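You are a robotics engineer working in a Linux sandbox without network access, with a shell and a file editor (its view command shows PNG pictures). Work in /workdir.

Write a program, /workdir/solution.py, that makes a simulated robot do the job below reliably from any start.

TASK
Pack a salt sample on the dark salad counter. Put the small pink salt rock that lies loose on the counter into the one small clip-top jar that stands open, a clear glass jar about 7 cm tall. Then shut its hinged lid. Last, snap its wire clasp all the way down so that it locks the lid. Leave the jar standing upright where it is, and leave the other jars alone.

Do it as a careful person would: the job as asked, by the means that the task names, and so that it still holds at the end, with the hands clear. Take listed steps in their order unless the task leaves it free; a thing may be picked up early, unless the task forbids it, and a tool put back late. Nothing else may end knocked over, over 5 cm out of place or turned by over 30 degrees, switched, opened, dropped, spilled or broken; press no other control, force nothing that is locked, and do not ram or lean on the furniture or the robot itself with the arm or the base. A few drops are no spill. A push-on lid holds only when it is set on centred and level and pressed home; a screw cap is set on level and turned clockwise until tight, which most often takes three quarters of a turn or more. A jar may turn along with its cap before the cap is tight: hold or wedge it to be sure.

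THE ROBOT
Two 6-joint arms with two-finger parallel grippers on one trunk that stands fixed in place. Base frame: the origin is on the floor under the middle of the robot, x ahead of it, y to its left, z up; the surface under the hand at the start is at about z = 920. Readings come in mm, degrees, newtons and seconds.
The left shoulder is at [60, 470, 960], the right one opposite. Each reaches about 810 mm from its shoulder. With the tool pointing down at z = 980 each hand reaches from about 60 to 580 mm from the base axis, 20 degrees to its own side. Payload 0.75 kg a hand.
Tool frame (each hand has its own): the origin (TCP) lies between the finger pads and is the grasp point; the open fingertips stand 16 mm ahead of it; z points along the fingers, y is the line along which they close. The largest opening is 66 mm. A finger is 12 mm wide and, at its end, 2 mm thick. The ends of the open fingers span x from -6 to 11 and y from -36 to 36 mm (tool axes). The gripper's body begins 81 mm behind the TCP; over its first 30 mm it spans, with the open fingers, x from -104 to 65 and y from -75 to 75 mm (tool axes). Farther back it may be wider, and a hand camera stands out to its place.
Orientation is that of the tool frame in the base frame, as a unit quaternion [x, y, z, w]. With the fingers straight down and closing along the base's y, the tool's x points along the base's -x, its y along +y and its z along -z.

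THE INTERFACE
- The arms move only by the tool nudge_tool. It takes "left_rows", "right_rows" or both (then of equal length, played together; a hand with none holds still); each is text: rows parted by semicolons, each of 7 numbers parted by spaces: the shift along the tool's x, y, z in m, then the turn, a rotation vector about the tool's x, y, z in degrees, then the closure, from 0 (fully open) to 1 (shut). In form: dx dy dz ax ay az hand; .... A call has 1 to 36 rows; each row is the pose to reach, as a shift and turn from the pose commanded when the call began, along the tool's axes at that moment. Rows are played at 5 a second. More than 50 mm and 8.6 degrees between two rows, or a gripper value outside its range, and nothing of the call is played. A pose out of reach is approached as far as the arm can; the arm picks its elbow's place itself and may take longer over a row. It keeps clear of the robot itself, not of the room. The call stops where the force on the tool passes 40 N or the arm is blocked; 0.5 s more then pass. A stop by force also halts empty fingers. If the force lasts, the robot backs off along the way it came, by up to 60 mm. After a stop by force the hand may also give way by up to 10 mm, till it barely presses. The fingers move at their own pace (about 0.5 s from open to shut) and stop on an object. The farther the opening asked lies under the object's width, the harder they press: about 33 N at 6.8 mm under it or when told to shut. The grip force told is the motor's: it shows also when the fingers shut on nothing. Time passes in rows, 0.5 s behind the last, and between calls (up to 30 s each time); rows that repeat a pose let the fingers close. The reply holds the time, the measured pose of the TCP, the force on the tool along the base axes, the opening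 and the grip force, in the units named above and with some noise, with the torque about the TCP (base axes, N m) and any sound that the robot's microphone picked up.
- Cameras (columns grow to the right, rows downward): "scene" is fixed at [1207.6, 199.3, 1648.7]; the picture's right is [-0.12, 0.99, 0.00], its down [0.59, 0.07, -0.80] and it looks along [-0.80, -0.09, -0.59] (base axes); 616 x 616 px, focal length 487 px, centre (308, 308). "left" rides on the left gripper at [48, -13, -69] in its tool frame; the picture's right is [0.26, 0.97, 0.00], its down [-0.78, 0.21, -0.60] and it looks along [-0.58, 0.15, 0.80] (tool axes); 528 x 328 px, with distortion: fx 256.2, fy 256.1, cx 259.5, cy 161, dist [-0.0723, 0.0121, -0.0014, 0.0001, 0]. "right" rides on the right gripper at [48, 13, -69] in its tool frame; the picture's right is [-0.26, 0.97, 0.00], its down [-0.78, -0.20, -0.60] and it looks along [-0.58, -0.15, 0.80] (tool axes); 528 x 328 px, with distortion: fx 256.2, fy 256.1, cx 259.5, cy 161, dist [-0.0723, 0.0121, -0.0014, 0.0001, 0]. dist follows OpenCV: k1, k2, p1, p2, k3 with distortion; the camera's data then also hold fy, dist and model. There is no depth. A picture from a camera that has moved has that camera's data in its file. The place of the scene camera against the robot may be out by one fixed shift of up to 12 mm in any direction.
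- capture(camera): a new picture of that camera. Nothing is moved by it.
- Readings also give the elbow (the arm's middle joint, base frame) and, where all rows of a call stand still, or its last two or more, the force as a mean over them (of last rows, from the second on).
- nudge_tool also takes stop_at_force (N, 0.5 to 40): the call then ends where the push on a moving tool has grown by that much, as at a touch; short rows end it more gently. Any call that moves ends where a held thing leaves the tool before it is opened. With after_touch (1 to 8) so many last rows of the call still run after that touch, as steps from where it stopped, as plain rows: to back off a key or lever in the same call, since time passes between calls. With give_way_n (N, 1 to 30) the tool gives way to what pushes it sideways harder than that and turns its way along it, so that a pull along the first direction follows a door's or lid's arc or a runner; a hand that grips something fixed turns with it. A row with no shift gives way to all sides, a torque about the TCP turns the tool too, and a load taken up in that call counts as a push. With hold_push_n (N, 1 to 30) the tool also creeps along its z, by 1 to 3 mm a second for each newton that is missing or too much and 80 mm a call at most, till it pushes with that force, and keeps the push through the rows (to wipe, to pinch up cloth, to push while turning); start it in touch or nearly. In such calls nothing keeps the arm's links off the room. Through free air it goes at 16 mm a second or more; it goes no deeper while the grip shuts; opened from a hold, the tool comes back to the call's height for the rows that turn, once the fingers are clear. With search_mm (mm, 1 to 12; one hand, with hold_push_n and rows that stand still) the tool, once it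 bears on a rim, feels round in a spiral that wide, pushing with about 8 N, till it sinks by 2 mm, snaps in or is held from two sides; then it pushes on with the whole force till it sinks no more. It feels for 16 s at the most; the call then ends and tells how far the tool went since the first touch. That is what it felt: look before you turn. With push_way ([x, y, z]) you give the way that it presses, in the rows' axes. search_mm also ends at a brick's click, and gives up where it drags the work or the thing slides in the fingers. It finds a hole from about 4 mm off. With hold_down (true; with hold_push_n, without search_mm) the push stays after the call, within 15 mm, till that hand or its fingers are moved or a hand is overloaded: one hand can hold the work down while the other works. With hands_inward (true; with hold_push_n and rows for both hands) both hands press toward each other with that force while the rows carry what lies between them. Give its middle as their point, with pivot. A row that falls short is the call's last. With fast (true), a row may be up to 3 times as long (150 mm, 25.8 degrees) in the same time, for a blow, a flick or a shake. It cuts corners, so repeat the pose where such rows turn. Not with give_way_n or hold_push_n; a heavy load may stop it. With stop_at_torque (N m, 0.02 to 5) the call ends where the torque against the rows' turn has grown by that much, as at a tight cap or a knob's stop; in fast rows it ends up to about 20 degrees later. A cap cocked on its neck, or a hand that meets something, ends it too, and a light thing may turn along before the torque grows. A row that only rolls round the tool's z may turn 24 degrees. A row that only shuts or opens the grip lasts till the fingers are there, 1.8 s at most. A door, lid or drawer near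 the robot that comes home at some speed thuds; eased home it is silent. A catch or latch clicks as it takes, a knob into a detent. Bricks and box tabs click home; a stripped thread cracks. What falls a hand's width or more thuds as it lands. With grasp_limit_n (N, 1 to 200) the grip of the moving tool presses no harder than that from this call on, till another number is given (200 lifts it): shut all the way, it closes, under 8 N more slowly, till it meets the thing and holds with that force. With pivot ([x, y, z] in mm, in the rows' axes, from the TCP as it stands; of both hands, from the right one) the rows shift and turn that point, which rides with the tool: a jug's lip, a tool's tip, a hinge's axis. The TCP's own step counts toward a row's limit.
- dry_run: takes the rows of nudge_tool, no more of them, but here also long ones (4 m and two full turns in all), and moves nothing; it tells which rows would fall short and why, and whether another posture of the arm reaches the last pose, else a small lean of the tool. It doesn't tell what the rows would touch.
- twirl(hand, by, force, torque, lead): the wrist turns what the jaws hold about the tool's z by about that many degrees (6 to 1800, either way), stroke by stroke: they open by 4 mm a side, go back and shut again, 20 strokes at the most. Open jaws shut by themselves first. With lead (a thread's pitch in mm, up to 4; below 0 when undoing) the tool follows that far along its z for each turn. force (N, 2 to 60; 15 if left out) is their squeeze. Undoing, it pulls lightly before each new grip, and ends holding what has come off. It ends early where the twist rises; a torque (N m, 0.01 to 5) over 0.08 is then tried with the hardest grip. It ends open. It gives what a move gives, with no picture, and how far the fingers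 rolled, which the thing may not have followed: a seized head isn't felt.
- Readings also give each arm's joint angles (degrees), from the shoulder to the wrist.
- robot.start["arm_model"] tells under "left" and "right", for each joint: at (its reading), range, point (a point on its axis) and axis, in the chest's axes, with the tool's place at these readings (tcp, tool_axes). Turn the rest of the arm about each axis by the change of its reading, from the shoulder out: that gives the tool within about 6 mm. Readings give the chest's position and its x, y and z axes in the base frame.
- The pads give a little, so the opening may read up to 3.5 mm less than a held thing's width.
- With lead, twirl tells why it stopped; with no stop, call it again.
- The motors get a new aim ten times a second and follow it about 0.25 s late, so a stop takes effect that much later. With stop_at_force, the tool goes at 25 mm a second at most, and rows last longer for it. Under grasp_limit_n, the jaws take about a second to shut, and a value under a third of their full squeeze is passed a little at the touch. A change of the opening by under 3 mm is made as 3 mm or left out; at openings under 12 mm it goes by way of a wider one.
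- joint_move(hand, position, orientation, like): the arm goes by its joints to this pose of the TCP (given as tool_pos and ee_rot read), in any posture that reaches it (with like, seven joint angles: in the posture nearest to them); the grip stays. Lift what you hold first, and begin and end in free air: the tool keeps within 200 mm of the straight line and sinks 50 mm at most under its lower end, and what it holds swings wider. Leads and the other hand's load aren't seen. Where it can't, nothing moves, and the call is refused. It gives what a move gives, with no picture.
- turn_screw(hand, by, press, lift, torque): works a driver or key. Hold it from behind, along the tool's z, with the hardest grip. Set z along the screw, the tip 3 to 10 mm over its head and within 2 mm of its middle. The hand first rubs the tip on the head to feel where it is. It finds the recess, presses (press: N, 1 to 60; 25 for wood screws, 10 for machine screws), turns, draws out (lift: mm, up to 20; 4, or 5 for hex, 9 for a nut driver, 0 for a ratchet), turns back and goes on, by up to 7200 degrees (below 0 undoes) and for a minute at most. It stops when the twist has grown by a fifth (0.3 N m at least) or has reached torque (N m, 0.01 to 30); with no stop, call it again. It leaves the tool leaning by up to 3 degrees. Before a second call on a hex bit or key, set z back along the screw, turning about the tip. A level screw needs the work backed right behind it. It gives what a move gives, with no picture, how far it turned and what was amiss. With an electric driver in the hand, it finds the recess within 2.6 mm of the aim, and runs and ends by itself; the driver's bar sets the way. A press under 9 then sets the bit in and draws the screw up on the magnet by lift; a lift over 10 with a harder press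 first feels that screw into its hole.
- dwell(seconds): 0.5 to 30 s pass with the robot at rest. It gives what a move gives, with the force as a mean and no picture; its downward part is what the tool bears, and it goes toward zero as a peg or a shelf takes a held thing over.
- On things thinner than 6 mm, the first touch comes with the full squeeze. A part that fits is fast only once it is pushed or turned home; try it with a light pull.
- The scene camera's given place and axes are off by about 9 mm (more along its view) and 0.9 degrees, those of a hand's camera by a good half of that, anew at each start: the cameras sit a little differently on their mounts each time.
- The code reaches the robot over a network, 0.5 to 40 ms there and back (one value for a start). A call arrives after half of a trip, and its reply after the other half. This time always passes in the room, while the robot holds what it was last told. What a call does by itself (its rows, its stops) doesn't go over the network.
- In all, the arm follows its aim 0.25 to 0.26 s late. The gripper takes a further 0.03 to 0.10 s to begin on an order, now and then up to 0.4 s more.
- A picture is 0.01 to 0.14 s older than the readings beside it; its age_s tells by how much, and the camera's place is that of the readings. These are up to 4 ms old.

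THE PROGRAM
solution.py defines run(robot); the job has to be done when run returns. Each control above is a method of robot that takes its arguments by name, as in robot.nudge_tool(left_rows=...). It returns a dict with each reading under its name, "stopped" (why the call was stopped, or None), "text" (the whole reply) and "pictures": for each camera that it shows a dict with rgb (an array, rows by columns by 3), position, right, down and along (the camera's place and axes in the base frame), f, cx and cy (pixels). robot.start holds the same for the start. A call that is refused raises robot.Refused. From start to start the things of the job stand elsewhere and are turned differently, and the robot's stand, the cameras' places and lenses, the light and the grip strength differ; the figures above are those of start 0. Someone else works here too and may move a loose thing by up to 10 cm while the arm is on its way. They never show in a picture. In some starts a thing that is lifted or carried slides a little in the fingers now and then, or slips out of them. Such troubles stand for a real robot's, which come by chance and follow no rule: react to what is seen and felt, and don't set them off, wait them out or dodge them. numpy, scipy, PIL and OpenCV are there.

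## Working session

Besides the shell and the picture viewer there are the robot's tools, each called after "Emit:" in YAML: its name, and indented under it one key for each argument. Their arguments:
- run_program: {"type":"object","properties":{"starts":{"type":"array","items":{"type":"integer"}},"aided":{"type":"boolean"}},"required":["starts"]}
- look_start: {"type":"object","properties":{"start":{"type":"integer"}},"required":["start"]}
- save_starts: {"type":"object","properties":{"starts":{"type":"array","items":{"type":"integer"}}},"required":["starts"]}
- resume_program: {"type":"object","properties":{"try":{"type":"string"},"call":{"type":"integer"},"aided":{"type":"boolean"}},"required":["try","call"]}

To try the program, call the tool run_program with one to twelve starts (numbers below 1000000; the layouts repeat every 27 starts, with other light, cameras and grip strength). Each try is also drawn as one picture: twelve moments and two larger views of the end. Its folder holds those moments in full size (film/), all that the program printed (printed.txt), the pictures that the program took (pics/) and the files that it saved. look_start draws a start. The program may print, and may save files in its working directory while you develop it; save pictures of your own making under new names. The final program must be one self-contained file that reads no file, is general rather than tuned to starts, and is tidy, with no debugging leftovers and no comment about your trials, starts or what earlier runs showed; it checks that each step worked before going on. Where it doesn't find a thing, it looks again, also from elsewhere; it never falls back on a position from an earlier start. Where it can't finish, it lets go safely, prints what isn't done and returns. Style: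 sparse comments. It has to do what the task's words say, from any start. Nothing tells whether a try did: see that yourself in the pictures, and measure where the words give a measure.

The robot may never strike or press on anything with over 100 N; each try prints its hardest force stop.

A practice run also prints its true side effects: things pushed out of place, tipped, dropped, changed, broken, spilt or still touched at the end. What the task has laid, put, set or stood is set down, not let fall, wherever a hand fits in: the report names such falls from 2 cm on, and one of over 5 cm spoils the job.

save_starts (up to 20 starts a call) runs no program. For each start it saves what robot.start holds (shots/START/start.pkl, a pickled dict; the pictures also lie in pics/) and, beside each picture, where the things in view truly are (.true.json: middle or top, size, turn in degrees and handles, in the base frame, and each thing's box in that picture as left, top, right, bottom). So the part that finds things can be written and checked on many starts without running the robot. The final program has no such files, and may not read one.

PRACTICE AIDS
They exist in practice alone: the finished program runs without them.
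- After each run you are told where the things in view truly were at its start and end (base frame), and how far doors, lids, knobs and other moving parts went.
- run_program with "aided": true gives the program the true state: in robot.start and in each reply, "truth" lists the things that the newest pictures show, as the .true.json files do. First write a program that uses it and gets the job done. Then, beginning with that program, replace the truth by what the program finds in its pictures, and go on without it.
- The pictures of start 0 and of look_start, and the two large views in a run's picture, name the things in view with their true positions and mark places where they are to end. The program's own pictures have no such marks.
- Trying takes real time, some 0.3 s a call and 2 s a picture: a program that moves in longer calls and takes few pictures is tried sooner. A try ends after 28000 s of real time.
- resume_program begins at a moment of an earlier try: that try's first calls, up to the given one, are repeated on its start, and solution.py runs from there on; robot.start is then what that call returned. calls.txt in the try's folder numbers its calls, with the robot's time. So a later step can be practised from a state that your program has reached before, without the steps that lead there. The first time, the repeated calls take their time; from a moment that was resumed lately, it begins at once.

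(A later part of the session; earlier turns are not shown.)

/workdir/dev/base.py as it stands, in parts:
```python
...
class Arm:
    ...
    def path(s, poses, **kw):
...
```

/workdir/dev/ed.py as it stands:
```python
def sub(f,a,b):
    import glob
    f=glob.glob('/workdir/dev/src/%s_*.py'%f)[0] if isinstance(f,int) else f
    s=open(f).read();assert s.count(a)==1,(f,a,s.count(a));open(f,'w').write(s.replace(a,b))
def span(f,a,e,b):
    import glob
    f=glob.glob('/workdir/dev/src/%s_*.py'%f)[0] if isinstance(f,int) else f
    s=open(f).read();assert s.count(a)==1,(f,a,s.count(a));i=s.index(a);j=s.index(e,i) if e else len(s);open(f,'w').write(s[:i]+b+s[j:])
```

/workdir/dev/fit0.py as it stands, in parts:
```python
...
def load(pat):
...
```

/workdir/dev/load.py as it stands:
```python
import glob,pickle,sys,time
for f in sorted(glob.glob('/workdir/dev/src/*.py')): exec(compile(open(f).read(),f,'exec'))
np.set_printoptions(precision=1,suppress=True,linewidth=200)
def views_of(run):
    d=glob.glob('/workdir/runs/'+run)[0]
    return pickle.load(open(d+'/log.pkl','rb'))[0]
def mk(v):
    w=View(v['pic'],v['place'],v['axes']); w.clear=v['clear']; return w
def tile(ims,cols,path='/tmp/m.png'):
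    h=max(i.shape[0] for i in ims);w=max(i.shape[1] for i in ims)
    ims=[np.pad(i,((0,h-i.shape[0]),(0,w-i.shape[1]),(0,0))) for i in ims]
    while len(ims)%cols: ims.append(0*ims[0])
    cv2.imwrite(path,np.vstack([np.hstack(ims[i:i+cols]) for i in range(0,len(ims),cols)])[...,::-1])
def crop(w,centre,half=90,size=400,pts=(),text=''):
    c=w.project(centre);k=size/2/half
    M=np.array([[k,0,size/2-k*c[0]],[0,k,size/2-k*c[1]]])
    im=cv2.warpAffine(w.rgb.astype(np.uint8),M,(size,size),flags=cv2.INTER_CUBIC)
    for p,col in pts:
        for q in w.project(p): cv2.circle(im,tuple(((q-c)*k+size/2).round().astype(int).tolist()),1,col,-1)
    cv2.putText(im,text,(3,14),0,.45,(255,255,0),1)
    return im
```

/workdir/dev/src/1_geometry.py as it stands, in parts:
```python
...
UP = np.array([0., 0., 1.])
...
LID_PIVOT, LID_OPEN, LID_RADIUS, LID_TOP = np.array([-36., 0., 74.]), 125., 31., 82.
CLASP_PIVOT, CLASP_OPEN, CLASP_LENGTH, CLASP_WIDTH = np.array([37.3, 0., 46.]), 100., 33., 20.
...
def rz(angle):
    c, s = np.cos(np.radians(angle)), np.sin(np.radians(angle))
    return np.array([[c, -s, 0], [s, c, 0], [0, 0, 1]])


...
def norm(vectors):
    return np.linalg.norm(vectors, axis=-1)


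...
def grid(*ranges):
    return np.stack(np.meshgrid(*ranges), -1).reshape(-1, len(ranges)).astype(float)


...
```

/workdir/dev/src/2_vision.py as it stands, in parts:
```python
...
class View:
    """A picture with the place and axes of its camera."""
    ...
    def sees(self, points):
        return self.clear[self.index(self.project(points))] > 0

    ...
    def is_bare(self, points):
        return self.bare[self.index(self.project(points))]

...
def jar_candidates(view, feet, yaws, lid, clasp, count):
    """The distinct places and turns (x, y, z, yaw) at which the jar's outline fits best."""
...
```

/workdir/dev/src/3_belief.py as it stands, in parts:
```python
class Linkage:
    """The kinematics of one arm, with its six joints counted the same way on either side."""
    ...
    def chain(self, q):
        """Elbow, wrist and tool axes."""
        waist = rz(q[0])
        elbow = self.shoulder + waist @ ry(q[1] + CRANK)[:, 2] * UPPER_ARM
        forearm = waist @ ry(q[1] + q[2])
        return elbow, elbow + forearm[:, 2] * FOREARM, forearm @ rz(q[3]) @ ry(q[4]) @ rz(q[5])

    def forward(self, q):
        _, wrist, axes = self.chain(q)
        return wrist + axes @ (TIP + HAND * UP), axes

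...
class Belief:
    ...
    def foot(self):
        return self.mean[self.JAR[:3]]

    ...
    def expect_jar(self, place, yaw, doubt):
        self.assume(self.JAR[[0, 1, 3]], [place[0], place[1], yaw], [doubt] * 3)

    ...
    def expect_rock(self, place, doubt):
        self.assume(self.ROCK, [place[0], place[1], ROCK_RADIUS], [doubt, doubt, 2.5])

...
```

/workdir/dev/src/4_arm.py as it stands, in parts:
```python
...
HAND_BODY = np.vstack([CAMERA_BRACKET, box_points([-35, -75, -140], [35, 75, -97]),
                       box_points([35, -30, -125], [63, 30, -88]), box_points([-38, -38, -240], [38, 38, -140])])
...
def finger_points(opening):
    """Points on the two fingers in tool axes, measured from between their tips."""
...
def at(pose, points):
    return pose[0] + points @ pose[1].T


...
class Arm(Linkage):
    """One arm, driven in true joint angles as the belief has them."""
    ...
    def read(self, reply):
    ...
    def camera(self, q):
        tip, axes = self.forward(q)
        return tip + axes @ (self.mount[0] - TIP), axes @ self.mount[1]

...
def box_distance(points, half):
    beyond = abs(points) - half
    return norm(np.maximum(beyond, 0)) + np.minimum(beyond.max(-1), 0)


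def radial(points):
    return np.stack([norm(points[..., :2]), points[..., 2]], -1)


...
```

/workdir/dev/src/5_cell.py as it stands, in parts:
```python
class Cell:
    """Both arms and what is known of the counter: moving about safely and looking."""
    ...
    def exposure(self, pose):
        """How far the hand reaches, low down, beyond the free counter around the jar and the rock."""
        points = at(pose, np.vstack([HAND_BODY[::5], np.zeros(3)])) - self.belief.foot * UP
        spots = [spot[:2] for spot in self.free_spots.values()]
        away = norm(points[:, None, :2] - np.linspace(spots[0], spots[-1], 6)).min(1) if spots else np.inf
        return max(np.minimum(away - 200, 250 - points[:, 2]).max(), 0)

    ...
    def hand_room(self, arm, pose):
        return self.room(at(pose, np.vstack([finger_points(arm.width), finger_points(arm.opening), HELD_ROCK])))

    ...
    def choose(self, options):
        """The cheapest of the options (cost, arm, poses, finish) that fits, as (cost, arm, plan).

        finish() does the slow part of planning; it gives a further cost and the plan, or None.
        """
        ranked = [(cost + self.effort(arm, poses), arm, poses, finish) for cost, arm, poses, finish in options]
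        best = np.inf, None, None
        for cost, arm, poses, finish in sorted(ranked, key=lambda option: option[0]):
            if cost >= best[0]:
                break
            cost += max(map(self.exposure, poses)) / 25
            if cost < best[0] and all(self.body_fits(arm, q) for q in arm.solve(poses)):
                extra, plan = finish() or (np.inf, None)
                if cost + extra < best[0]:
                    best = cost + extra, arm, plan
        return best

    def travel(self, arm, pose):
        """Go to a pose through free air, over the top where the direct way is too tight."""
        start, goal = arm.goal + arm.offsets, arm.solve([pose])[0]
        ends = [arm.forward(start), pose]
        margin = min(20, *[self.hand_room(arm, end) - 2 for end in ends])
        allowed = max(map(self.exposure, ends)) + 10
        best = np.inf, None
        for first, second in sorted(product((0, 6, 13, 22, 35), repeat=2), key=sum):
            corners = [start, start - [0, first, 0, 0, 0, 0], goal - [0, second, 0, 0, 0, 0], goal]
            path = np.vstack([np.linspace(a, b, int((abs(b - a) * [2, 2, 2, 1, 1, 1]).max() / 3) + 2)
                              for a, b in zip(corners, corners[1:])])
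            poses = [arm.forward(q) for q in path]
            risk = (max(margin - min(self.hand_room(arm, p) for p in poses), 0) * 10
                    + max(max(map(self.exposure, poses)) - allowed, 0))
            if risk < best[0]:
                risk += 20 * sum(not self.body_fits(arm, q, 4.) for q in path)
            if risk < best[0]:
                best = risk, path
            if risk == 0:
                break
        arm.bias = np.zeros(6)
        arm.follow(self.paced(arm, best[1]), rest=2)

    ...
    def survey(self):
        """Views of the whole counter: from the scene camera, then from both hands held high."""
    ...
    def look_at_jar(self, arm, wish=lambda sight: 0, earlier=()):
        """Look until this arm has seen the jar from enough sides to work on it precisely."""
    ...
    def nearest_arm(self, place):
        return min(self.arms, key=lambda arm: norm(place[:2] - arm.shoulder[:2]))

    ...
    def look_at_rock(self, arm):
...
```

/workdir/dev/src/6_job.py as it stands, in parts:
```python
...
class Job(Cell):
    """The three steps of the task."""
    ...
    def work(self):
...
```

```bash
cd /workdir; cat runs/057_start300039/calls.txt | awk '{printf "%s:%s:%s ", $1,$2,substr($4,1,1)}'; ls runs/057_start300039/film runs/057_start300039/pics | tr '\n' ' '
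```

```text
1:0.8:j 2:1.5:j 3:1.5:c 4:4.8:n 5:9.1:n 6:9.1:c 7:16.1:n 8:16.2:c 9:25.2:n 10:25.2:c 11:26.2:c 12:30.5:n 13:31.2:j 14:35.6:n 15:35.6:c 16:42.3:n 17:42.3:c 18:49.2:n 19:49.2:c 20:58.5:n 21:59.5:n 22:59.5:c 23:63.7:n 24:63.7:c 25:66.0:n 26:66.0:c 27:66.8:n 28:68.3:n 29:70.0:n 30:71.8:n 31:72.7:n 32:74.6:n 33:81.6:n 34:82.5:n 35:82.5:c 36:84.1:n 37:85.8:n 38:87.2:n 39:88.7:n 40:90.6:n 41:92.0:n 42:93.8:n 43:93.8:c 44:97.1:n 45:100.4:n 46:101.8:n 47:103.3:n 48:104.6:n 49:109.2:n 50:110.5:n 51:111.4:n 52:114.4:n 53:114.4:c 54:121.9:n 55:122.7:j 56:127.2:n 57:127.2:c 58:130.4:n 59:134.0:n 60:135.7:n 61:136.8:n 62:137.8:n 63:138.6:j 64:139.7:n 65:141.1:n 66:141.8:j 67:145.7:n 68:145.7:c 69:149.6:n 70:153.1:n 71:154.9:n 72:156.0:n 73:157.0:n 74:157.7:j 75:158.8:n 76:160.6:n 77:161.7:n 78:162.4:j 79:165.7:n 80:165.7:c 81:169.0:n 82:172.3:n 83:173.2:n 84:173.9:j 85:175.1:n 86:176.2:n 87:176.9:j 88:180.1:n 89:180.1:c 90:183.4:n 91:187.0:n 92:188.7:n 93:189.8:n 94:191.0:n 95:192.9:n 96:194.1:n 97:196.2:n 98:197.4:n 99:198.5:n 100:199.8:n 101:200.8:n 102:203.8:n 103:203.8:c 104:206.8:n 105:210.4:n 106:212.1:n 107:213.3:n 108:214.5:n 109:215.4:n 110:217.9:n 111:219.2:n 112:221.1:n 113:222.2:n 114:223.3:n 115:224.7:n 116:225.6:n 117:228.6:n 118:228.6:c 119:230.8:n 120:233.4:n 121:235.1:n 122:236.0:n 123:236.9:n 124:238.3:n 125:240.4:n 126:241.5:n 127:242.8:n 128:244.4:n 129:245.9:n 130:247.2:n 131:248.1:n 132:249.9:n 133:249.9:c 134:255.6:n runs/057_start300039/film: 00_0s.png 01_16s.png 02_26s.png 03_49s.png 04_70s.png 05_94s.png 06_109s.png 07_138s.png 08_166s.png 09_197s.png 10_222s.png 11_256s.png  runs/057_start300039/pics: 000_left.json 000_left.png 000_right.json 000_right.png 000_scene.json 000_scene.png 003_scene.json 003_scene.png 007_right.json 007_right.png 010_right.json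 010_right.png 013_right.json 013_right.png 014_scene.json 014_scene.png 019_left.json 019_left.png 022_left.json 022_left.png 025_left.json 025_left.png 029_left.json 029_left.png 032_left.json 032_left.png 034_left.json 034_left.png 045_left.json 045_left.png 055_left.json 055_left.png 067_left.json 067_left.png 072_right.json 072_right.png 086_right.json 086_right.png 100_right.json 100_right.png 110_right.json 110_right.png 126_right.json 126_right.png 143_right.json 143_right.png 160_right.json 160_right.png 
```

View /workdir/runs/057_start300039/film.png

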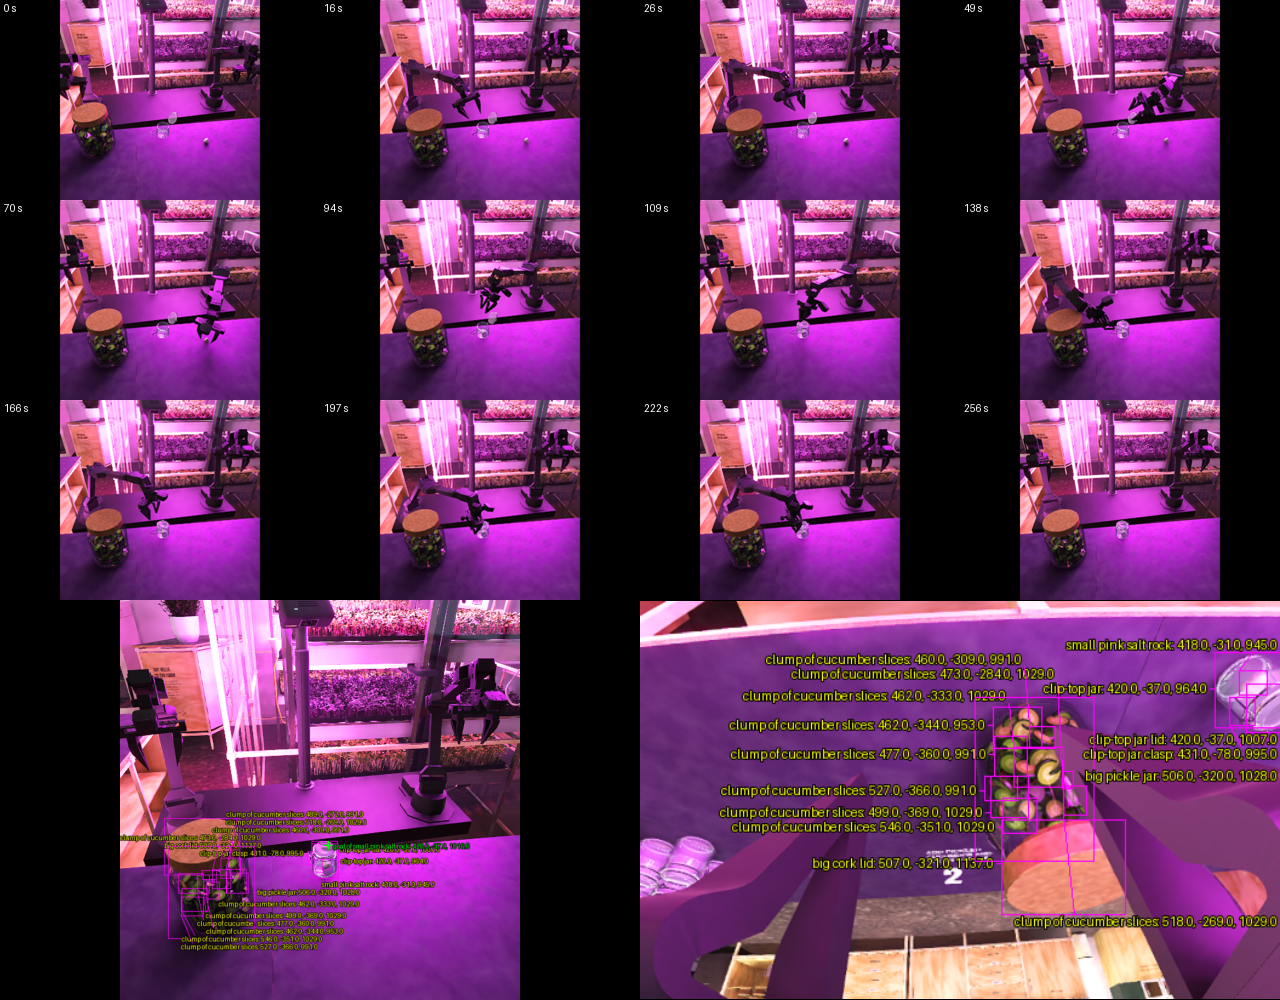

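```bash
cd /workdir && python - <<'EOF'
exec(open('/workdir/dev/load.py').read())
import json
d='runs/057_start300039/'
ims=[cv2.imread(d+p)[...,::-1] for p in ['film/00_0s.png','film/01_16s.png']]
ims=[cv2.resize(i,(616,616))[100:560,:400] for i in ims]+[cv2.imread(d+'pics/000_right.png')[...,::-1]]
tile(ims,3)
for p in ['000_right','007_right','010_right','013_right']:
    j=json.load(open(d+'pics/'+p+'.json'));print(p,j['position'],j['along'])
EOF
```

```text
000_right [254.5, -457.3, 1228.7] [0.5712, -0.1527, -0.8065]
007_right [338.6, -119.2, 1143.0] [0.4461, 0.5696, -0.6904]
010_right [429.0, -135.5, 1142.7] [-0.3, 0.5805, -0.757]
013_right [320.8, -44.5, 1153.8] [0.5847, -0.1591, -0.7955]
```

View /tmp/m.png

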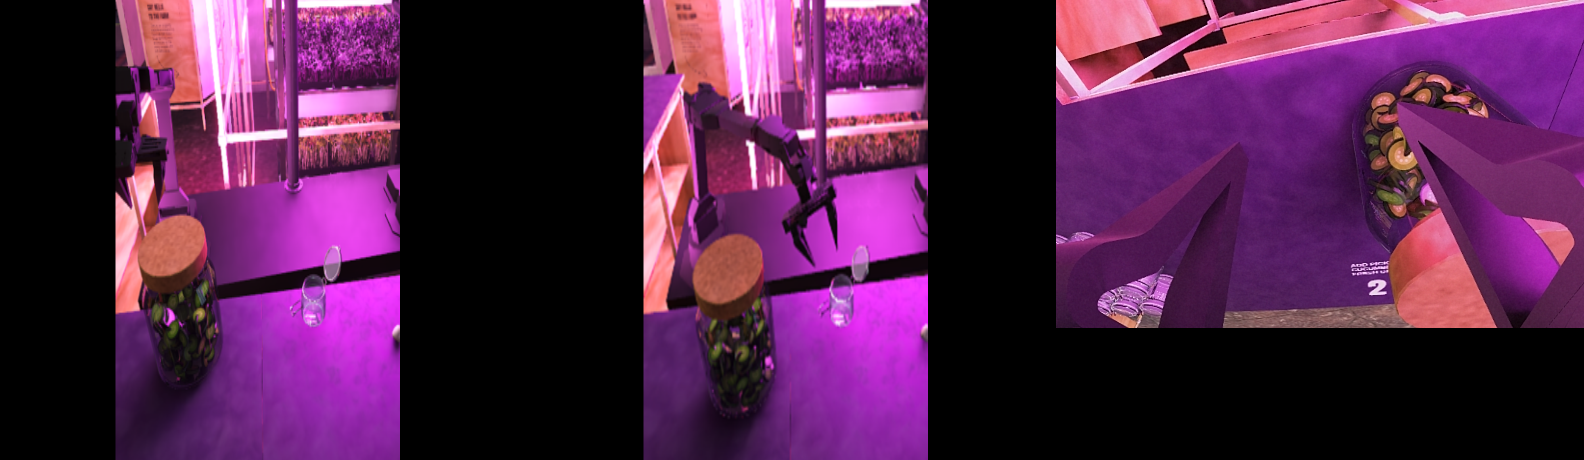

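Emit:
save_starts:
  starts: [300039]

```text
shots/300039: start.pkl, pics/000_scene.true.json, pics/000_right.true.json, pics/000_left.true.json
```

```bash
cd /workdir && cat dev/t_plan.py | cut -c1-260; python - <<'EOF'
import json,glob,pickle,collections,numpy as np
names=collections.defaultdict(list);low=[]
for d in sorted(glob.glob('shots/*')):
    s=int(d.split('/')[1]);T={}
    for f in glob.glob(d+'/pics/*.true.json'):
        for t in json.load(open(f))['things']: T[t['name']]=t
    for n,t in T.items(): names[n].append((s,t))
    r=pickle.load(open(d+'/start.pkl','rb'));low+=[r['left_tool_pos'],np.multiply(r['right_tool_pos'],[1,-1,1])]
for n,l in names.items(): print(n,len(l),sorted({s%27 for s,_ in l}) if len(l)<250 else '',l[0][1].get('size'),l[0][1].get('centre'))
print(np.percentile(low,[0,5,25,50,75,95,100],axis=0).round())
EOF
```

```text
import glob,pickle,json,time,sys
for f in sorted(glob.glob('/workdir/dev/src/*.py')):exec(open(f).read())
class R:
    class Refused(Exception):pass
for s in map(int,sys.argv[1:]) if sys.argv[1:] else list(range(27))+[35,38,39,41,47]:
    R.start=pickle.load(open(f'/workdir/shots/{s}/start.pkl','rb'));T={t['name']:t for t in json.load(open(f'/workdir/shots/{s}/pics/000_scene.true.json'))['things']}
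    J=Job(R);B=J.belief;j=T['clip-top jar'];B.expect_jar(j['centre'],j['yaw']-90,1);B.mean[14]=j['foot_top_z'][0];B.expect_rock(T['small pink salt rock']['centre'],1);J.free_spots=dict(jar=B.foot,rock=B.rock);t=time.time();o=''
    a=J.arm=J.choose_rock_arm();g=J.plan_grasp(a,B.rock);r=J.plan_release(a,26)
    o+='%s grasp %.1f l%.0f rel %s'%(a.side[0],g[0],lean_of(g[2][1]),'%.1f l%.0f z%.0f'%(r[0],lean_of(r[2][1]),r[2][0][2]) if r[1] else 'RELAY');t1=time.time()
    del J.free_spots['rock'];c,a,p=J.plan_lid();o+=' | lid %s %.1f l%.0f'%(a.side[0],c,lean_of(p[0][1])) if a else ' | NO LID';J.arm=a;J.lid=0;J.first_yaw=B.yaw;t2=time.time()
    try:
        while 1:
            m,a,p=J.choose_clasp_move();J.arm=a
            if a is None:raise Setback()
            if m==J.stroke:J.clasp-=p[1];B.mean[15]+=p[2];o+=' SWIVEL%.0f'%p[2] if p[2] else '';o+=' | %s%.0f>%.0f'%(a.side[0],min(q[2] for q in a.solve(p[0])),J.clasp)
            elif m==J.draw_up:J.clasp=30;o+=' | DRAW %s l%.0f b%.0f'%(a.side[0],lean_of(p[2][0][1]),min(q[2] for q in a.solve(p[2])))
            else:o+=' | sq %s x%.0f l%.0f'%(a.side[0],p[0][0],lean_of(p[2]));break
    except Setback as f:o+=' NO_CLASP'
    print(s,o,'(%.0f %.0f %.0fs)'%(t1-t,t2-t1,time.time()-t2),flush=True)
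small pink salt rock 308  [27.0, 27.0, 29.0] [496.0, 296.0, 935.0]
clip-top jar 308  [72.0, 68.0, 72.0] [510.0, 490.0, 956.0]
clip-top jar lid 308  None [450.0, 493.0, 1021.0]
clip-top jar clasp 308  None [568.0, 488.0, 958.0]
iced tea dispenser clasp 10 [0, 24] None [465.0, -171.0, 1255.0]
iced tea dispenser 78 [0, 4, 8, 12, 19, 20, 21, 23, 24, 25] [180.0, 228.0, 290.0] [513.0, -171.0, 1115.0]
iced tea dispenser lid 24 [0, 19, 20, 21, 23, 24, 25] None [541.0, -171.0, 1267.0]
wooden block 28 [0, 12, 20, 21, 23, 24] [220.0, 220.0, 50.0] [541.0, -171.0, 945.0]
big cork lid 185 [1, 4, 5, 6, 7, 8, 9, 10, 11, 13, 14, 15, 16, 17, 18, 21, 22, 23, 25, 26] [148.0, 148.0, 42.0] [425.0, -433.0, 1129.0]
clump of cucumber slices 192 [1, 4, 5, 6, 7, 8, 9, 10, 11, 13, 14, 15, 16, 17, 18, 21, 22, 23, 24, 25, 26] [66.0, 50.0, 38.0] [474.0, -441.0, 1021.0]
big pickle jar 148 [1, 4, 5, 6, 7, 8, 11, 13, 14, 15, 16, 17, 18, 21, 22, 23, 25, 26] [172.0, 172.0, 200.0] [425.0, -433.0, 1020.0]
iced tea dispenser tap 12 [0, 24] None [461.0, -478.0, 1032.0]
[[ 156.   90. 1157.]
 [ 254.  109. 1157.]
 [ 269.  179. 1168.]
 [ 300.  316. 1175.]
 [ 300.  470. 1182.]
 [ 306.  471. 1188.]
 [ 342.  722. 1218.]]
```

```bash
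cd /workdir && cat > dev/t_sweep.py <<'EOF'
# offline: whole job with ideal tracking and true perception; least gap of hands/forearms to the tall things
import os;os.environ['OMP_NUM_THREADS']=os.environ['OPENBLAS_NUM_THREADS']='1'
exec(open('/workdir/dev/load.py').read());import json,types
def truth(s):
    T={}
    for f in glob.glob(f'/workdir/shots/{s}/pics/*.true.json'):
        for t in json.load(open(f))['things']: T[t['name']]=t
    return T
if not os.path.exists('/tmp/obst.pkl'):
    O={}
    for d in glob.glob('/workdir/shots/*'):
        s=int(d.split('/')[-1]);T=truth(s);j=T['clip-top jar'];loc=lambda c:(np.array(c)-j['centre'])@rz(j['yaw'])
        if 'big cork lid' in T:O[s%27,'P']=loc(T['big cork lid']['centre'])
        if 'iced tea dispenser' in T:t=T['iced tea dispenser'];O[s%27,'D']=loc(t['centre']+rz(t['yaw']+90)@[28,0,0]);O[s%27,'T']=loc(t['centre']-rz(t['yaw']+90)@[100,0,0])
    pickle.dump(O,open('/tmp/obst.pkl','wb'))
O=pickle.load(open('/tmp/obst.pkl','rb'))
SHAPE=dict(P=[(86,200),(74,230)],D=[(90,358)],T=[(40,140)])
def who():
    f=sys._getframe(2);o=[]
    while f:
        if f.f_code.co_name not in('follow','persist','work','<lambda>','<module>','glide') and 'src' in f.f_code.co_filename:o.append(f.f_code.co_name)
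        f=f.f_back
    return '/'.join(o[:3][::-1])
def gap(a,q):
    pose=a.forward(q);e,w,_=a.chain(q)
    P=np.vstack([at(pose,np.vstack([HAND_BODY,finger_points(a.opening)]))]);L=np.linspace(e,w,10);g=999
    for k,c in OB.items():
        for r,h in SHAPE[k]:
            f=lambda X:box_distance(radial(X-c),[r,h]).min()
            g=min(g,f(P),f(L)-30)
    return g
def play(a,path,opening=None,rest=1):
    for q in path:
        for v in np.linspace(a.goal,q,3)[1:]:G.append((gap(a,v),a.side[0]+':'+who(),N[0]))
        a.goal=a.reading=np.array(q)
    N[0]+=1;N[1]+=len(path)
    if opening is not None:a.opening=opening;a.width=19.5 if opening==CLASP_WIDTH-5.5 else 25.7 if a.holding and not opening else opening
    if 'squeeze' in who():a.clicked=True
    if 'release' in who():J.inside=1
    if N[0]>LIMIT:raise KeyboardInterrupt
Arm.play=play;Arm.take_over=lambda a:None
def view(a):return View(a.pictures[0],*a.camera(a.joints))
Arm.view=view
def sj(J,a,v):
    a.sightings.append(v.axes);J.fit=types.SimpleNamespace(view=v,rock_contrast=lambda:J.inside);return True
def sh(a):a.width=25.7;return True
def sr(J,a,v):J.belief.expect_rock(J.free_spots['rock'],1);return True
def fj(J):
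    if SURVEY:list(J.survey())
    J.free_spots['jar']=J.belief.foot;J.look_at_jar(J.nearest_arm(J.belief.foot))
def fr(J):
    J.free_spots.setdefault('rock',J.belief.rock);sr(J,0,0);return J.look_at_rock(J.nearest_arm(J.belief.rock))
Cell.sight_jar=sj;Cell.still_holding=staticmethod(sh);Cell.sight_rock=sr;Cell.find_jar=fj;Cell.find_rock=fr;Cell.confirm_jar=lambda J,a:True;Cell.remember=lambda J,v:v;Cell.scene_view=lambda J:0
class R:
    class Refused(Exception):pass
LIMIT=int(os.environ.get('LIMIT',9999));SURVEY=os.environ.get('SURVEY')
for s in map(int,sys.argv[1:]):
    R.start=pickle.load(open(f'/workdir/shots/{s}/start.pkl','rb'));T=truth(s);j=T['clip-top jar'];z=j['foot_top_z'][0]
    OB={k:(j['centre']+rz(j['yaw'])@c)*[1,1,0]+z*UP for (l,k),c in O.items() if l==s%27}
    J=Job(R);B=J.belief;B.expect_jar(j['centre'],j['yaw']-90,1);B.mean[14]=z;B.expect_rock(T['small pink salt rock']['centre'],1);J.inside=0;J.views.append(View(R.start['pictures']['scene']))
    G=[];N=[0,0];t=time.time();note=''
    g0=min(gap(a,a.reading) for a in J.arms)
    try:J.work()
    except Failure as f:note='FAIL '+str(f)[:30]
    except KeyboardInterrupt:pass
    worst={}
    for g,w,n in sorted(G):worst.setdefault((w,n),g)
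    print(s,'L%d'%(s%27),'start %.0f'%g0,'rows',N[1],note,*['| %.0f %s#%d'%(g,*w) for w,g in list(worst.items())[:3] if g<60 or g==min(G)[0]],flush=True)
EOF
time python dev/t_sweep.py 300039 0; python - <<'EOF'
import json,glob,numpy as np
seen={}
for d in sorted(glob.glob('/workdir/shots/*'),key=lambda d:int(d.split('/')[-1])):
    s=int(d.split('/')[-1]);T={t['name']:t for t in json.load(open(d+'/pics/000_scene.true.json'))['things']};c=np.array(T['clip-top jar']['centre'][:2])
    if not any(l==s%27 and np.linalg.norm(c-p)<25 for l,p in seen.values()): seen[s]=(s%27,c)
print(len(seen));open('/tmp/variants.txt','w').write(' '.join(map(str,seen)))
EOF
```

```text
300039 L15 start 64 rows 516  | -7 r:look_at_jar/look/travel#1 | 12 r:lock_clasp/stroke/approach#37 | 13 r:lock_clasp/stroke/settle#38
0 L0 start 214 rows 407  | 197 r:use/park/travel#0
46
real	0m14.457s
user	0m14.114s
sys	0m0.256s
```

```bash
cd /workdir; cp /tmp/variants.txt dev/variants.txt; cat dev/variants.txt | xargs -n 23 -P 2 python dev/t_sweep.py > /tmp/base.txt; awk -F'|' '{split($2,a," "); if (a[1]<60 || /FAIL/) print}' /tmp/base.txt | cut -c1-200; echo FIRST; ls shots | LIMIT=3 xargs -n 160 -P 2 python dev/t_sweep.py > /tmp/first.txt;  awk -F'|' '{split($2,a," "); if (a[1]<30) print $1 $2}' /tmp/first.txt | cut -c1-100
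```

```text
1 L1 start 205 rows 506  | 19 r:lock_clasp/stroke/approach#37 | 20 r:lock_clasp/stroke/settle#38 | 23 r:lock_clasp/stroke/settle#39
trying again: the finger came down beside the lid
trying again: the finger came down beside the lid
trying again: the finger came down beside the lid
trying again: the finger came down beside the lid
trying again: the finger came down beside the lid
trying again: the finger came down beside the lid
trying again: the finger came down beside the lid
23 L23 start 335 rows 1147 FAIL it did not work in repeated tr | 134 l:use/park/travel#6
5 L5 start 248 rows 658  | -18 r:lock_clasp/stroke/approach#52 | -18 r:lock_clasp/stroke/approach#65 | -17 r:lock_clasp/stroke/settle#53
trying again: the finger came down beside the lid
trying again: the finger came down beside the lid
trying again: the finger came down beside the lid
trying again: the finger came down beside the lid
trying again: the finger came down beside the lid
41 L14 start 148 rows 501  | 18 r:park/travel#73 | 19 r:look_at_jar/look/travel#34 | 20 r:lock_clasp/stroke/approach#37
trying again: the finger came down beside the lid
trying again: the finger came down beside the lid
trying again: the finger came down beside the lid
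150 L15 start 125 rows 504  | 12 r:lock_clasp/stroke/approach#37 | 13 r:lock_clasp/stroke/settle#38 | 14 r:lock_clasp/stroke/approach#50
14 L14 start 180 rows 564  | 34 r:lock_clasp/stroke/approach#50 | 34 r:lock_clasp/stroke/settle#51 | 36 r:lock_clasp/stroke/settle#52
15 L15 start 159 rows 485  | 23 r:look_at_jar/look/travel#34 | 26 r:park/travel#73 | 27 r:use/park/travel#4
189 L0 start 92 rows 1419 FAIL it did not work in repeated tr | 93 r:use/park/travel#0
2217 L3 start 999 rows 60 FAIL neither hand can take the salt | 999 l:use/park/travel#0 | 999 r:look_at_jar/look/travel#1 | 999 r:look_at_jar/look/travel#2
trying again: the finger came down beside the lid
22 L22 start 243 rows 584  | 41 r:shut_lid/settle#41 | 41 r:shut_lid/settle#42 | 41 r:shut_lid/travel#40
trying again: the finger came down beside the lid
trying again: the finger came down beside the lid
trying again: the finger came down beside the lid
trying again: the finger came down beside the lid
trying again: the finger came down beside the lid
trying again: the finger came down beside the lid
trying again: the finger came down beside the lid
2777 L23 start 217 rows 1215 FAIL it did not work in repeated tr | 179 l:use/park/travel#6
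100003 L22 start 89 rows 542  | 11 r:use/park/travel#32 | 33 r:look_at_jar/look/travel#21 | 34 r:look_at_jar/look/travel#22
FIRST
2957 L14 start 176 rows 49   27 r:look_at_jar/look/travel#3
300039 L15 start 64 rows 67   -7 r:look_at_jar/look/travel#1
204 L15 start 64 rows 67   -7 r:look_at_jar/look/travel#1
```

```bash
cd /workdir && python dev/t_plan.py $(tr ' ' '\n' < dev/variants.txt | grep -v '^2217$') > /tmp/plan0.txt 2>&1 &
cd /workdir && sleep 3 && PYTHONPATH=dev python - <<'EOF'
from ed import *
sub(5,"""        allowed = max(map(self.exposure, ends)) + 10
        best = np.inf, None
""","""        allowances = [(end[0][:2], self.exposure(end)) for end in ends]

        def trespass(pose):
            allowed = max(np.interp(norm(pose[0][:2] - tip), [30, 90], [most, 0]) for tip, most in allowances)
            return max(self.exposure(pose) - allowed - 10, 0)

        best = np.inf, None
""")
sub(5,"""            risk = (max(margin - min(self.hand_room(arm, p) for p in poses), 0) * 10
                    + max(max(map(self.exposure, poses)) - allowed, 0))
""","""            risk = max(margin - min(self.hand_room(arm, p) for p in poses), 0) * 10 + max(map(trespass, poses))
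""")
sub(5,"250 - points[:, 2]","275 - points[:, 2]")
s=open('dev/t_sweep.py').read()
s=s.replace("    N[0]+=1;","    if who().endswith('draw_up') and len(path)==3:a.goal=a.reading=np.array(path[0])\n    N[0]+=1;")
open('dev/t_sweep.py','w').write(s)
EOF
wait; cat dev/variants.txt | xargs -n 23 -P 2 python dev/t_sweep.py > /tmp/new.txt; awk -F'|' '{split($2,a," "); if (a[1]<60 || /FAIL/) print}' /tmp/new.txt | cut -c1-160; python dev/t_sweep.py 300039; for f in base new; do grep -v -e FAIL -e trying /tmp/$f.txt | awk '{s+=$6;n++} END {print s/n}'; done
```

```text
1 L1 start 205 rows 512  | 19 r:lock_clasp/stroke/approach#37 | 20 r:lock_clasp/stroke/settle#38 | 23 r:lock_clasp/stroke/settle#39
5 L5 start 248 rows 695  | -18 r:lock_clasp/stroke/approach#52 | -18 r:lock_clasp/stroke/approach#65 | -17 r:lock_clasp/stroke/settle#53
41 L14 start 148 rows 494  | 20 r:lock_clasp/stroke/approach#37 | 21 r:lock_clasp/stroke/settle#38 | 23 r:lock_clasp/stroke/settle#39
150 L15 start 125 rows 497  | 12 r:lock_clasp/stroke/approach#37 | 13 r:lock_clasp/stroke/settle#38 | 14 r:lock_clasp/stroke/approach#50
189 L0 start 92 rows 1422 FAIL it did not work in repeated tr | 93 r:use/park/travel#0
14 L14 start 180 rows 572  | 34 r:lock_clasp/stroke/approach#50 | 34 r:lock_clasp/stroke/settle#51 | 36 r:lock_clasp/stroke/settle#52
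2217 L3 start 999 rows 62 FAIL neither hand can take the salt | 999 l:use/park/travel#0 | 999 r:look_at_jar/look/travel#1 | 999 r:look_at_jar/look/travel#2
15 L15 start 159 rows 491  | 36 r:lock_clasp/stroke/approach#37 | 36 r:lock_clasp/stroke/settle#38 | 37 r:lock_clasp/stroke/settle#39
100003 L22 start 89 rows 544  | 32 r:use/park/travel#32 | 33 r:look_at_jar/look/travel#22 | 33 r:shut_lid/grip#23
22 L22 start 243 rows 575  | 41 r:shut_lid/settle#41 | 41 r:shut_lid/settle#42 | 41 r:shut_lid/travel#40
300039 L15 start 64 rows 506  | 12 r:lock_clasp/stroke/approach#37 | 13 r:lock_clasp/stroke/settle#38 | 14 r:lock_clasp/stroke/approach#50
535.619
514.545
```

```bash
cd /workdir && PYTHONPATH=dev python - <<'EOF'
from ed import *
sub(5,"cost += max(map(self.exposure, poses)) / 25","cost += np.interp(max(map(self.exposure, poses)), [0, 45, 275], [0, 1.8, 30])")
EOF
cat dev/variants.txt | xargs -n 23 -P 2 python dev/t_sweep.py > /tmp/new2.txt; awk -F'|' '{split($2,a," "); if (a[1]<60 || /FAIL/) print}' /tmp/new2.txt | cut -c1-120; tr ' ' '\n' < dev/variants.txt | grep -v '^2217$' | xargs -n 23 -P 2 python dev/t_plan.py > /tmp/plan1.txt; diff <(sed 's/(.*//' /tmp/plan0.txt | sed -E 's/ [0-9]+\.[0-9] / /g' | sort -n) <(sed 's/(.*//' /tmp/plan1.txt | sed -E 's/ [0-9]+\.[0-9] / /g'| sort -n) | grep '^[<>]' | sort -k2,2n -s
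```

```text
1 L1 start 205 rows 505  | 30 r:lock_clasp/stroke/approach#37 | 31 r:lock_clasp/stroke/settle#38 | 33 r:lock_clasp/strok
5 L5 start 248 rows 734  | -7 r:lock_clasp/stroke/approach#52 | -6 r:lock_clasp/stroke/settle#53 | -2 r:lock_clasp/strok
41 L14 start 148 rows 494  | 20 r:lock_clasp/stroke/approach#37 | 21 r:lock_clasp/stroke/settle#38 | 23 r:lock_clasp/str
150 L15 start 125 rows 497  | 12 r:lock_clasp/stroke/approach#37 | 13 r:lock_clasp/stroke/settle#38 | 14 r:lock_clasp/st
189 L0 start 92 rows 1422 FAIL it did not work in repeated tr | 93 r:use/park/travel#0
14 L14 start 180 rows 572  | 34 r:lock_clasp/stroke/approach#50 | 34 r:lock_clasp/stroke/settle#51 | 36 r:lock_clasp/str
15 L15 start 159 rows 491  | 36 r:lock_clasp/stroke/approach#37 | 36 r:lock_clasp/stroke/settle#38 | 37 r:lock_clasp/str
2217 L3 start 999 rows 62 FAIL neither hand can take the salt | 999 l:use/park/travel#0 | 999 r:look_at_jar/look/travel#
100003 L22 start 89 rows 597  | 32 r:use/park/travel#32 | 33 r:look_at_jar/look/travel#22 | 33 r:shut_lid/grip#23
22 L22 start 243 rows 595  | 41 r:shut_lid/settle#41 | 41 r:shut_lid/settle#42 | 41 r:shut_lid/travel#40
< 1 l grasp l0 rel l28 z65 | lid l l35 | r38>60 | r43>26 | sq r x2 l22 
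> 1 l grasp l0 rel l28 z65 | lid l l35 | r36>60 | r41>26 | sq r x2 l22 
< 5 l grasp l0 rel RELAY | lid l l42 | r40>60 | r38>26 | sq r x2 l29 
> 5 l grasp l0 rel RELAY | lid l l42 | r44>72 | r42>49 | r38>26 | sq r x2 l29 
< 7 l grasp l0 rel l22 z61 | lid r l20 | l41>60 | l36>26 | sq l x2 l22 
> 7 l grasp l0 rel l22 z61 | lid r l20 | l35>60 | l39>43 | sq l x12 l23 
< 8 l grasp l0 rel l28 z63 | lid r l42 | l48>60 | l46>26 | sq l x2 l29 
> 8 l grasp l0 rel l28 z63 | lid r l42 | l41>72 | l39>49 | l46>26 | sq l x2 l29 
< 9 l grasp l16 rel l34 z65 | lid r l42 | r45>60 | r41>26 | sq r x2 l18 
> 9 l grasp l16 rel l34 z65 | lid r l42 | r37>60 | r41>26 | sq r x2 l18 
< 10 r grasp l48 rel l8 z59 | lid r l20 | l39>60 | l33>26 | sq l x2 l35 
> 10 r grasp l48 rel l8 z59 | lid r l20 | l37>72 | DRAW l l43 b44 | sq l x4 l35 
< 20 l grasp l48 rel l34 z65 | lid r l20 | l45>72 | l44>49 | l38>26 | sq r x2 l29 
> 20 l grasp l48 rel l34 z65 | lid r l28 | l45>72 | l44>49 | l38>26 | sq r x2 l29 
< 21 l grasp l16 rel l22 z61 | lid r l56 | l43>60 | l50>26 | sq l x2 l22 
> 21 l grasp l16 rel l22 z61 | lid r l56 | l43>60 | l37>26 | sq l x2 l22 
< 22 l grasp l16 rel RELAY | lid r l35 | r30>60 | DRAW r l40 b55 | sq r x2 l22 
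> 22 l grasp l16 rel RELAY | lid r l35 | r30>60 | DRAW r l39 b47 | sq r x2 l22 
< 23 r grasp l36 rel l8 z59 | lid r l20 | DRAW l l63 b55 | sq l x4 l35 
> 23 r grasp l36 rel l8 z59 | lid r l20 SWIVEL-19 | r44>100 | DRAW l l72 b75 | sq l x4 l43 
< 39 l grasp l52 rel RELAY | lid r l28 | DRAW r l64 b54 | sq r x4 l35 
> 39 l grasp l52 rel RELAY | lid r l28 | DRAW r l72 b84 | sq r x4 l35 
< 142 l grasp l0 rel l28 z63 | lid r l28 | DRAW l l58 b48 | sq l x2 l29 
> 142 l grasp l0 rel l28 z63 | lid r l28 | l36>72 | DRAW l l43 b49 | sq l x2 l29 
< 145 r grasp l44 rel l8 z59 | lid r l20 | DRAW r l70 b60 | sq r x4 l35 
> 145 r grasp l44 rel l8 z59 | lid r l20 | r34>83 | r41>66 | r39>49 | r39>38 | sq r x9 l44 
< 2777 r grasp l48 rel l8 z59 | lid r l20 | DRAW l l67 b48 | sq l x4 l50 
> 2777 r grasp l48 rel l8 z59 | lid r l20 SWIVEL19 | r42>100 | DRAW l l63 b48 | sq l x4 l43 
< 100003 l grasp l8 rel l28 z63 | lid r l49 | l38>60 | l46>26 | sq l x12 l27 
> 100003 l grasp l8 rel l28 z63 | lid r l49 | l44>72 | l42>49 | l49>26 | sq l x12 l27 
```

```bash
cd /workdir && PYTHONPATH=dev python - <<'EOF'
from ed import *
sub(5,"cost += np.interp(max(map(self.exposure, poses)), [0, 45, 275], [0, 1.8, 30])","cost += max(map(self.exposure, poses)) / 25")
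EOF
tr ' ' '\n' < dev/variants.txt | grep -v '^2217$' | xargs -n 23 -P 2 python dev/t_plan.py > /tmp/plan1.txt; diff <(sed 's/(.*//' /tmp/plan0.txt | sed -E 's/ [0-9]+\.[0-9] / /g' | sort -n) <(sed 's/(.*//' /tmp/plan1.txt | sed -E 's/ [0-9]+\.[0-9] / /g'| sort -n) | grep '^[<>]' | sort -k2,2n -s
python - <<'EOF'
exec(open('/workdir/dev/load.py').read())
for run,c in (('056_start300029',[582,-349,914]),('044_start300002',[582,-349,920])):
    V,rows,T=pickle.load(open(f'runs/{run}/log.pkl','rb'));a=Linkage('right');best=[]
    for r in rows:
        if r[0]!='right':continue
        q=r[7];e,w,_=a.chain(q);P=at(a.forward(q),HAND_BODY);L=np.linspace(e,w,10)
        f=lambda X:np.minimum(*[box_distance(radial(X-c),s) for s in ([86,200],[74,230])])
        best.append((round(min(f(P).min(),f(L).min()-30)),round(f(P).min()),HAND_BODY[f(P).argmin()].tolist(),P[f(P).argmin()].round().tolist(),round(f(L).min()),r[6]))
    print(run,sorted(best)[:2],V[-1]['foot'])
EOF
```

```text
< 5 l grasp l0 rel RELAY | lid l l42 | r40>60 | r38>26 | sq r x2 l29 
> 5 l grasp l0 rel RELAY | lid l l42 | r40>60 | r45>26 | sq r x2 l29 
< 8 l grasp l0 rel l28 z63 | lid r l42 | l48>60 | l46>26 | sq l x2 l29 
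> 8 l grasp l0 rel l28 z63 | lid r l42 | l48>60 | l43>26 | sq l x2 l29 
< 20 l grasp l48 rel l34 z65 | lid r l20 | l45>72 | l44>49 | l38>26 | sq r x2 l29 
> 20 l grasp l48 rel l34 z65 | lid r l28 | l45>72 | l44>49 | l38>26 | sq r x2 l29 
< 21 l grasp l16 rel l22 z61 | lid r l56 | l43>60 | l50>26 | sq l x2 l22 
> 21 l grasp l16 rel l22 z61 | lid r l56 | l43>60 | l48>26 | sq l x2 l22 
< 22 l grasp l16 rel RELAY | lid r l35 | r30>60 | DRAW r l40 b55 | sq r x2 l22 
> 22 l grasp l16 rel RELAY | lid r l35 | r30>60 | DRAW r l39 b47 | sq r x2 l22 
056_start300029 [(-22, -22, [38.0, -38.0, -240.0], [525.0, -320.0, 1024.0], 30, 'stroke/approach'), (-18, -18, [38.0, -38.0, -240.0], [519.0, -322.0, 1058.0], 34, 'approach/travel')] [516.6 -18.6 913.9]
044_start300002 [(-28, -28, [38.0, -38.0, -240.0], [532.0, -319.0, 1027.0], 25, 'stroke/approach'), (-25, -25, [38.0, -38.0, -240.0], [531.0, -315.0, 1062.0], 30, 'stroke/approach')] [516.7 -20.5 919.4]
```

```bash
cd /workdir && cat > dev/t_tall.py <<'EOF'
import sys;A=sys.argv[1:];sys.argv=sys.argv[:1]
exec(open('/workdir/dev/t_sweep.py').read())
ims=[]
for s in map(int,A):
    st=pickle.load(open(f'/workdir/shots/{s}/start.pkl','rb'));T=truth(s);j=T['clip-top jar'];z=j['foot_top_z'][0]
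    OB={k:(j['centre']+rz(j['yaw'])@c)*[1,1,0]+z*UP for (l,k),c in O.items() if l==s%27}
    v=View(st['pictures']['scene']);foot=np.r_[j['centre'][:2],z]
    C=jar_candidates(v,foot+grid(np.arange(-60,61,3),np.arange(-60,61,3),[0]),j['yaw']-90+np.arange(-16,17,8),LID_OPEN,CLASP_OPEN,1)
    v.place=v.place+foot-C[0][:3]
    span=np.arange(-450,451,15);spots=foot+grid(span,span,[0])
    col=spots[:,None]+np.arange(15,200,10)[:,None]*UP
    share=(v.is_bare(col)|~v.sees(col)).mean(1).reshape(len(span),-1)
    im=np.zeros((*share.shape,3),np.uint8);im[...]=(share*200)[...,None];im[share<.12]=(255,0,0)
    im=cv2.resize(im,None,fx=4,fy=4,interpolation=0);px=lambda p:tuple(((p[:2]-foot[:2]+457.5)/15*4).astype(int).tolist())
    for k,c in OB.items():cv2.circle(im,px(c),int(SHAPE[k][0][0]/15*4),(0,255,0))
    cv2.circle(im,px(foot),9,(0,0,255));cv2.putText(im,str(s),(3,14),0,.45,(255,255,0),1);ims.append(im)
tile(ims,5)
EOF
python dev/t_tall.py 1 5 14 15 41 150 300039 22 100003 7 8 10 23 24 189
```

```text
(no output)
```

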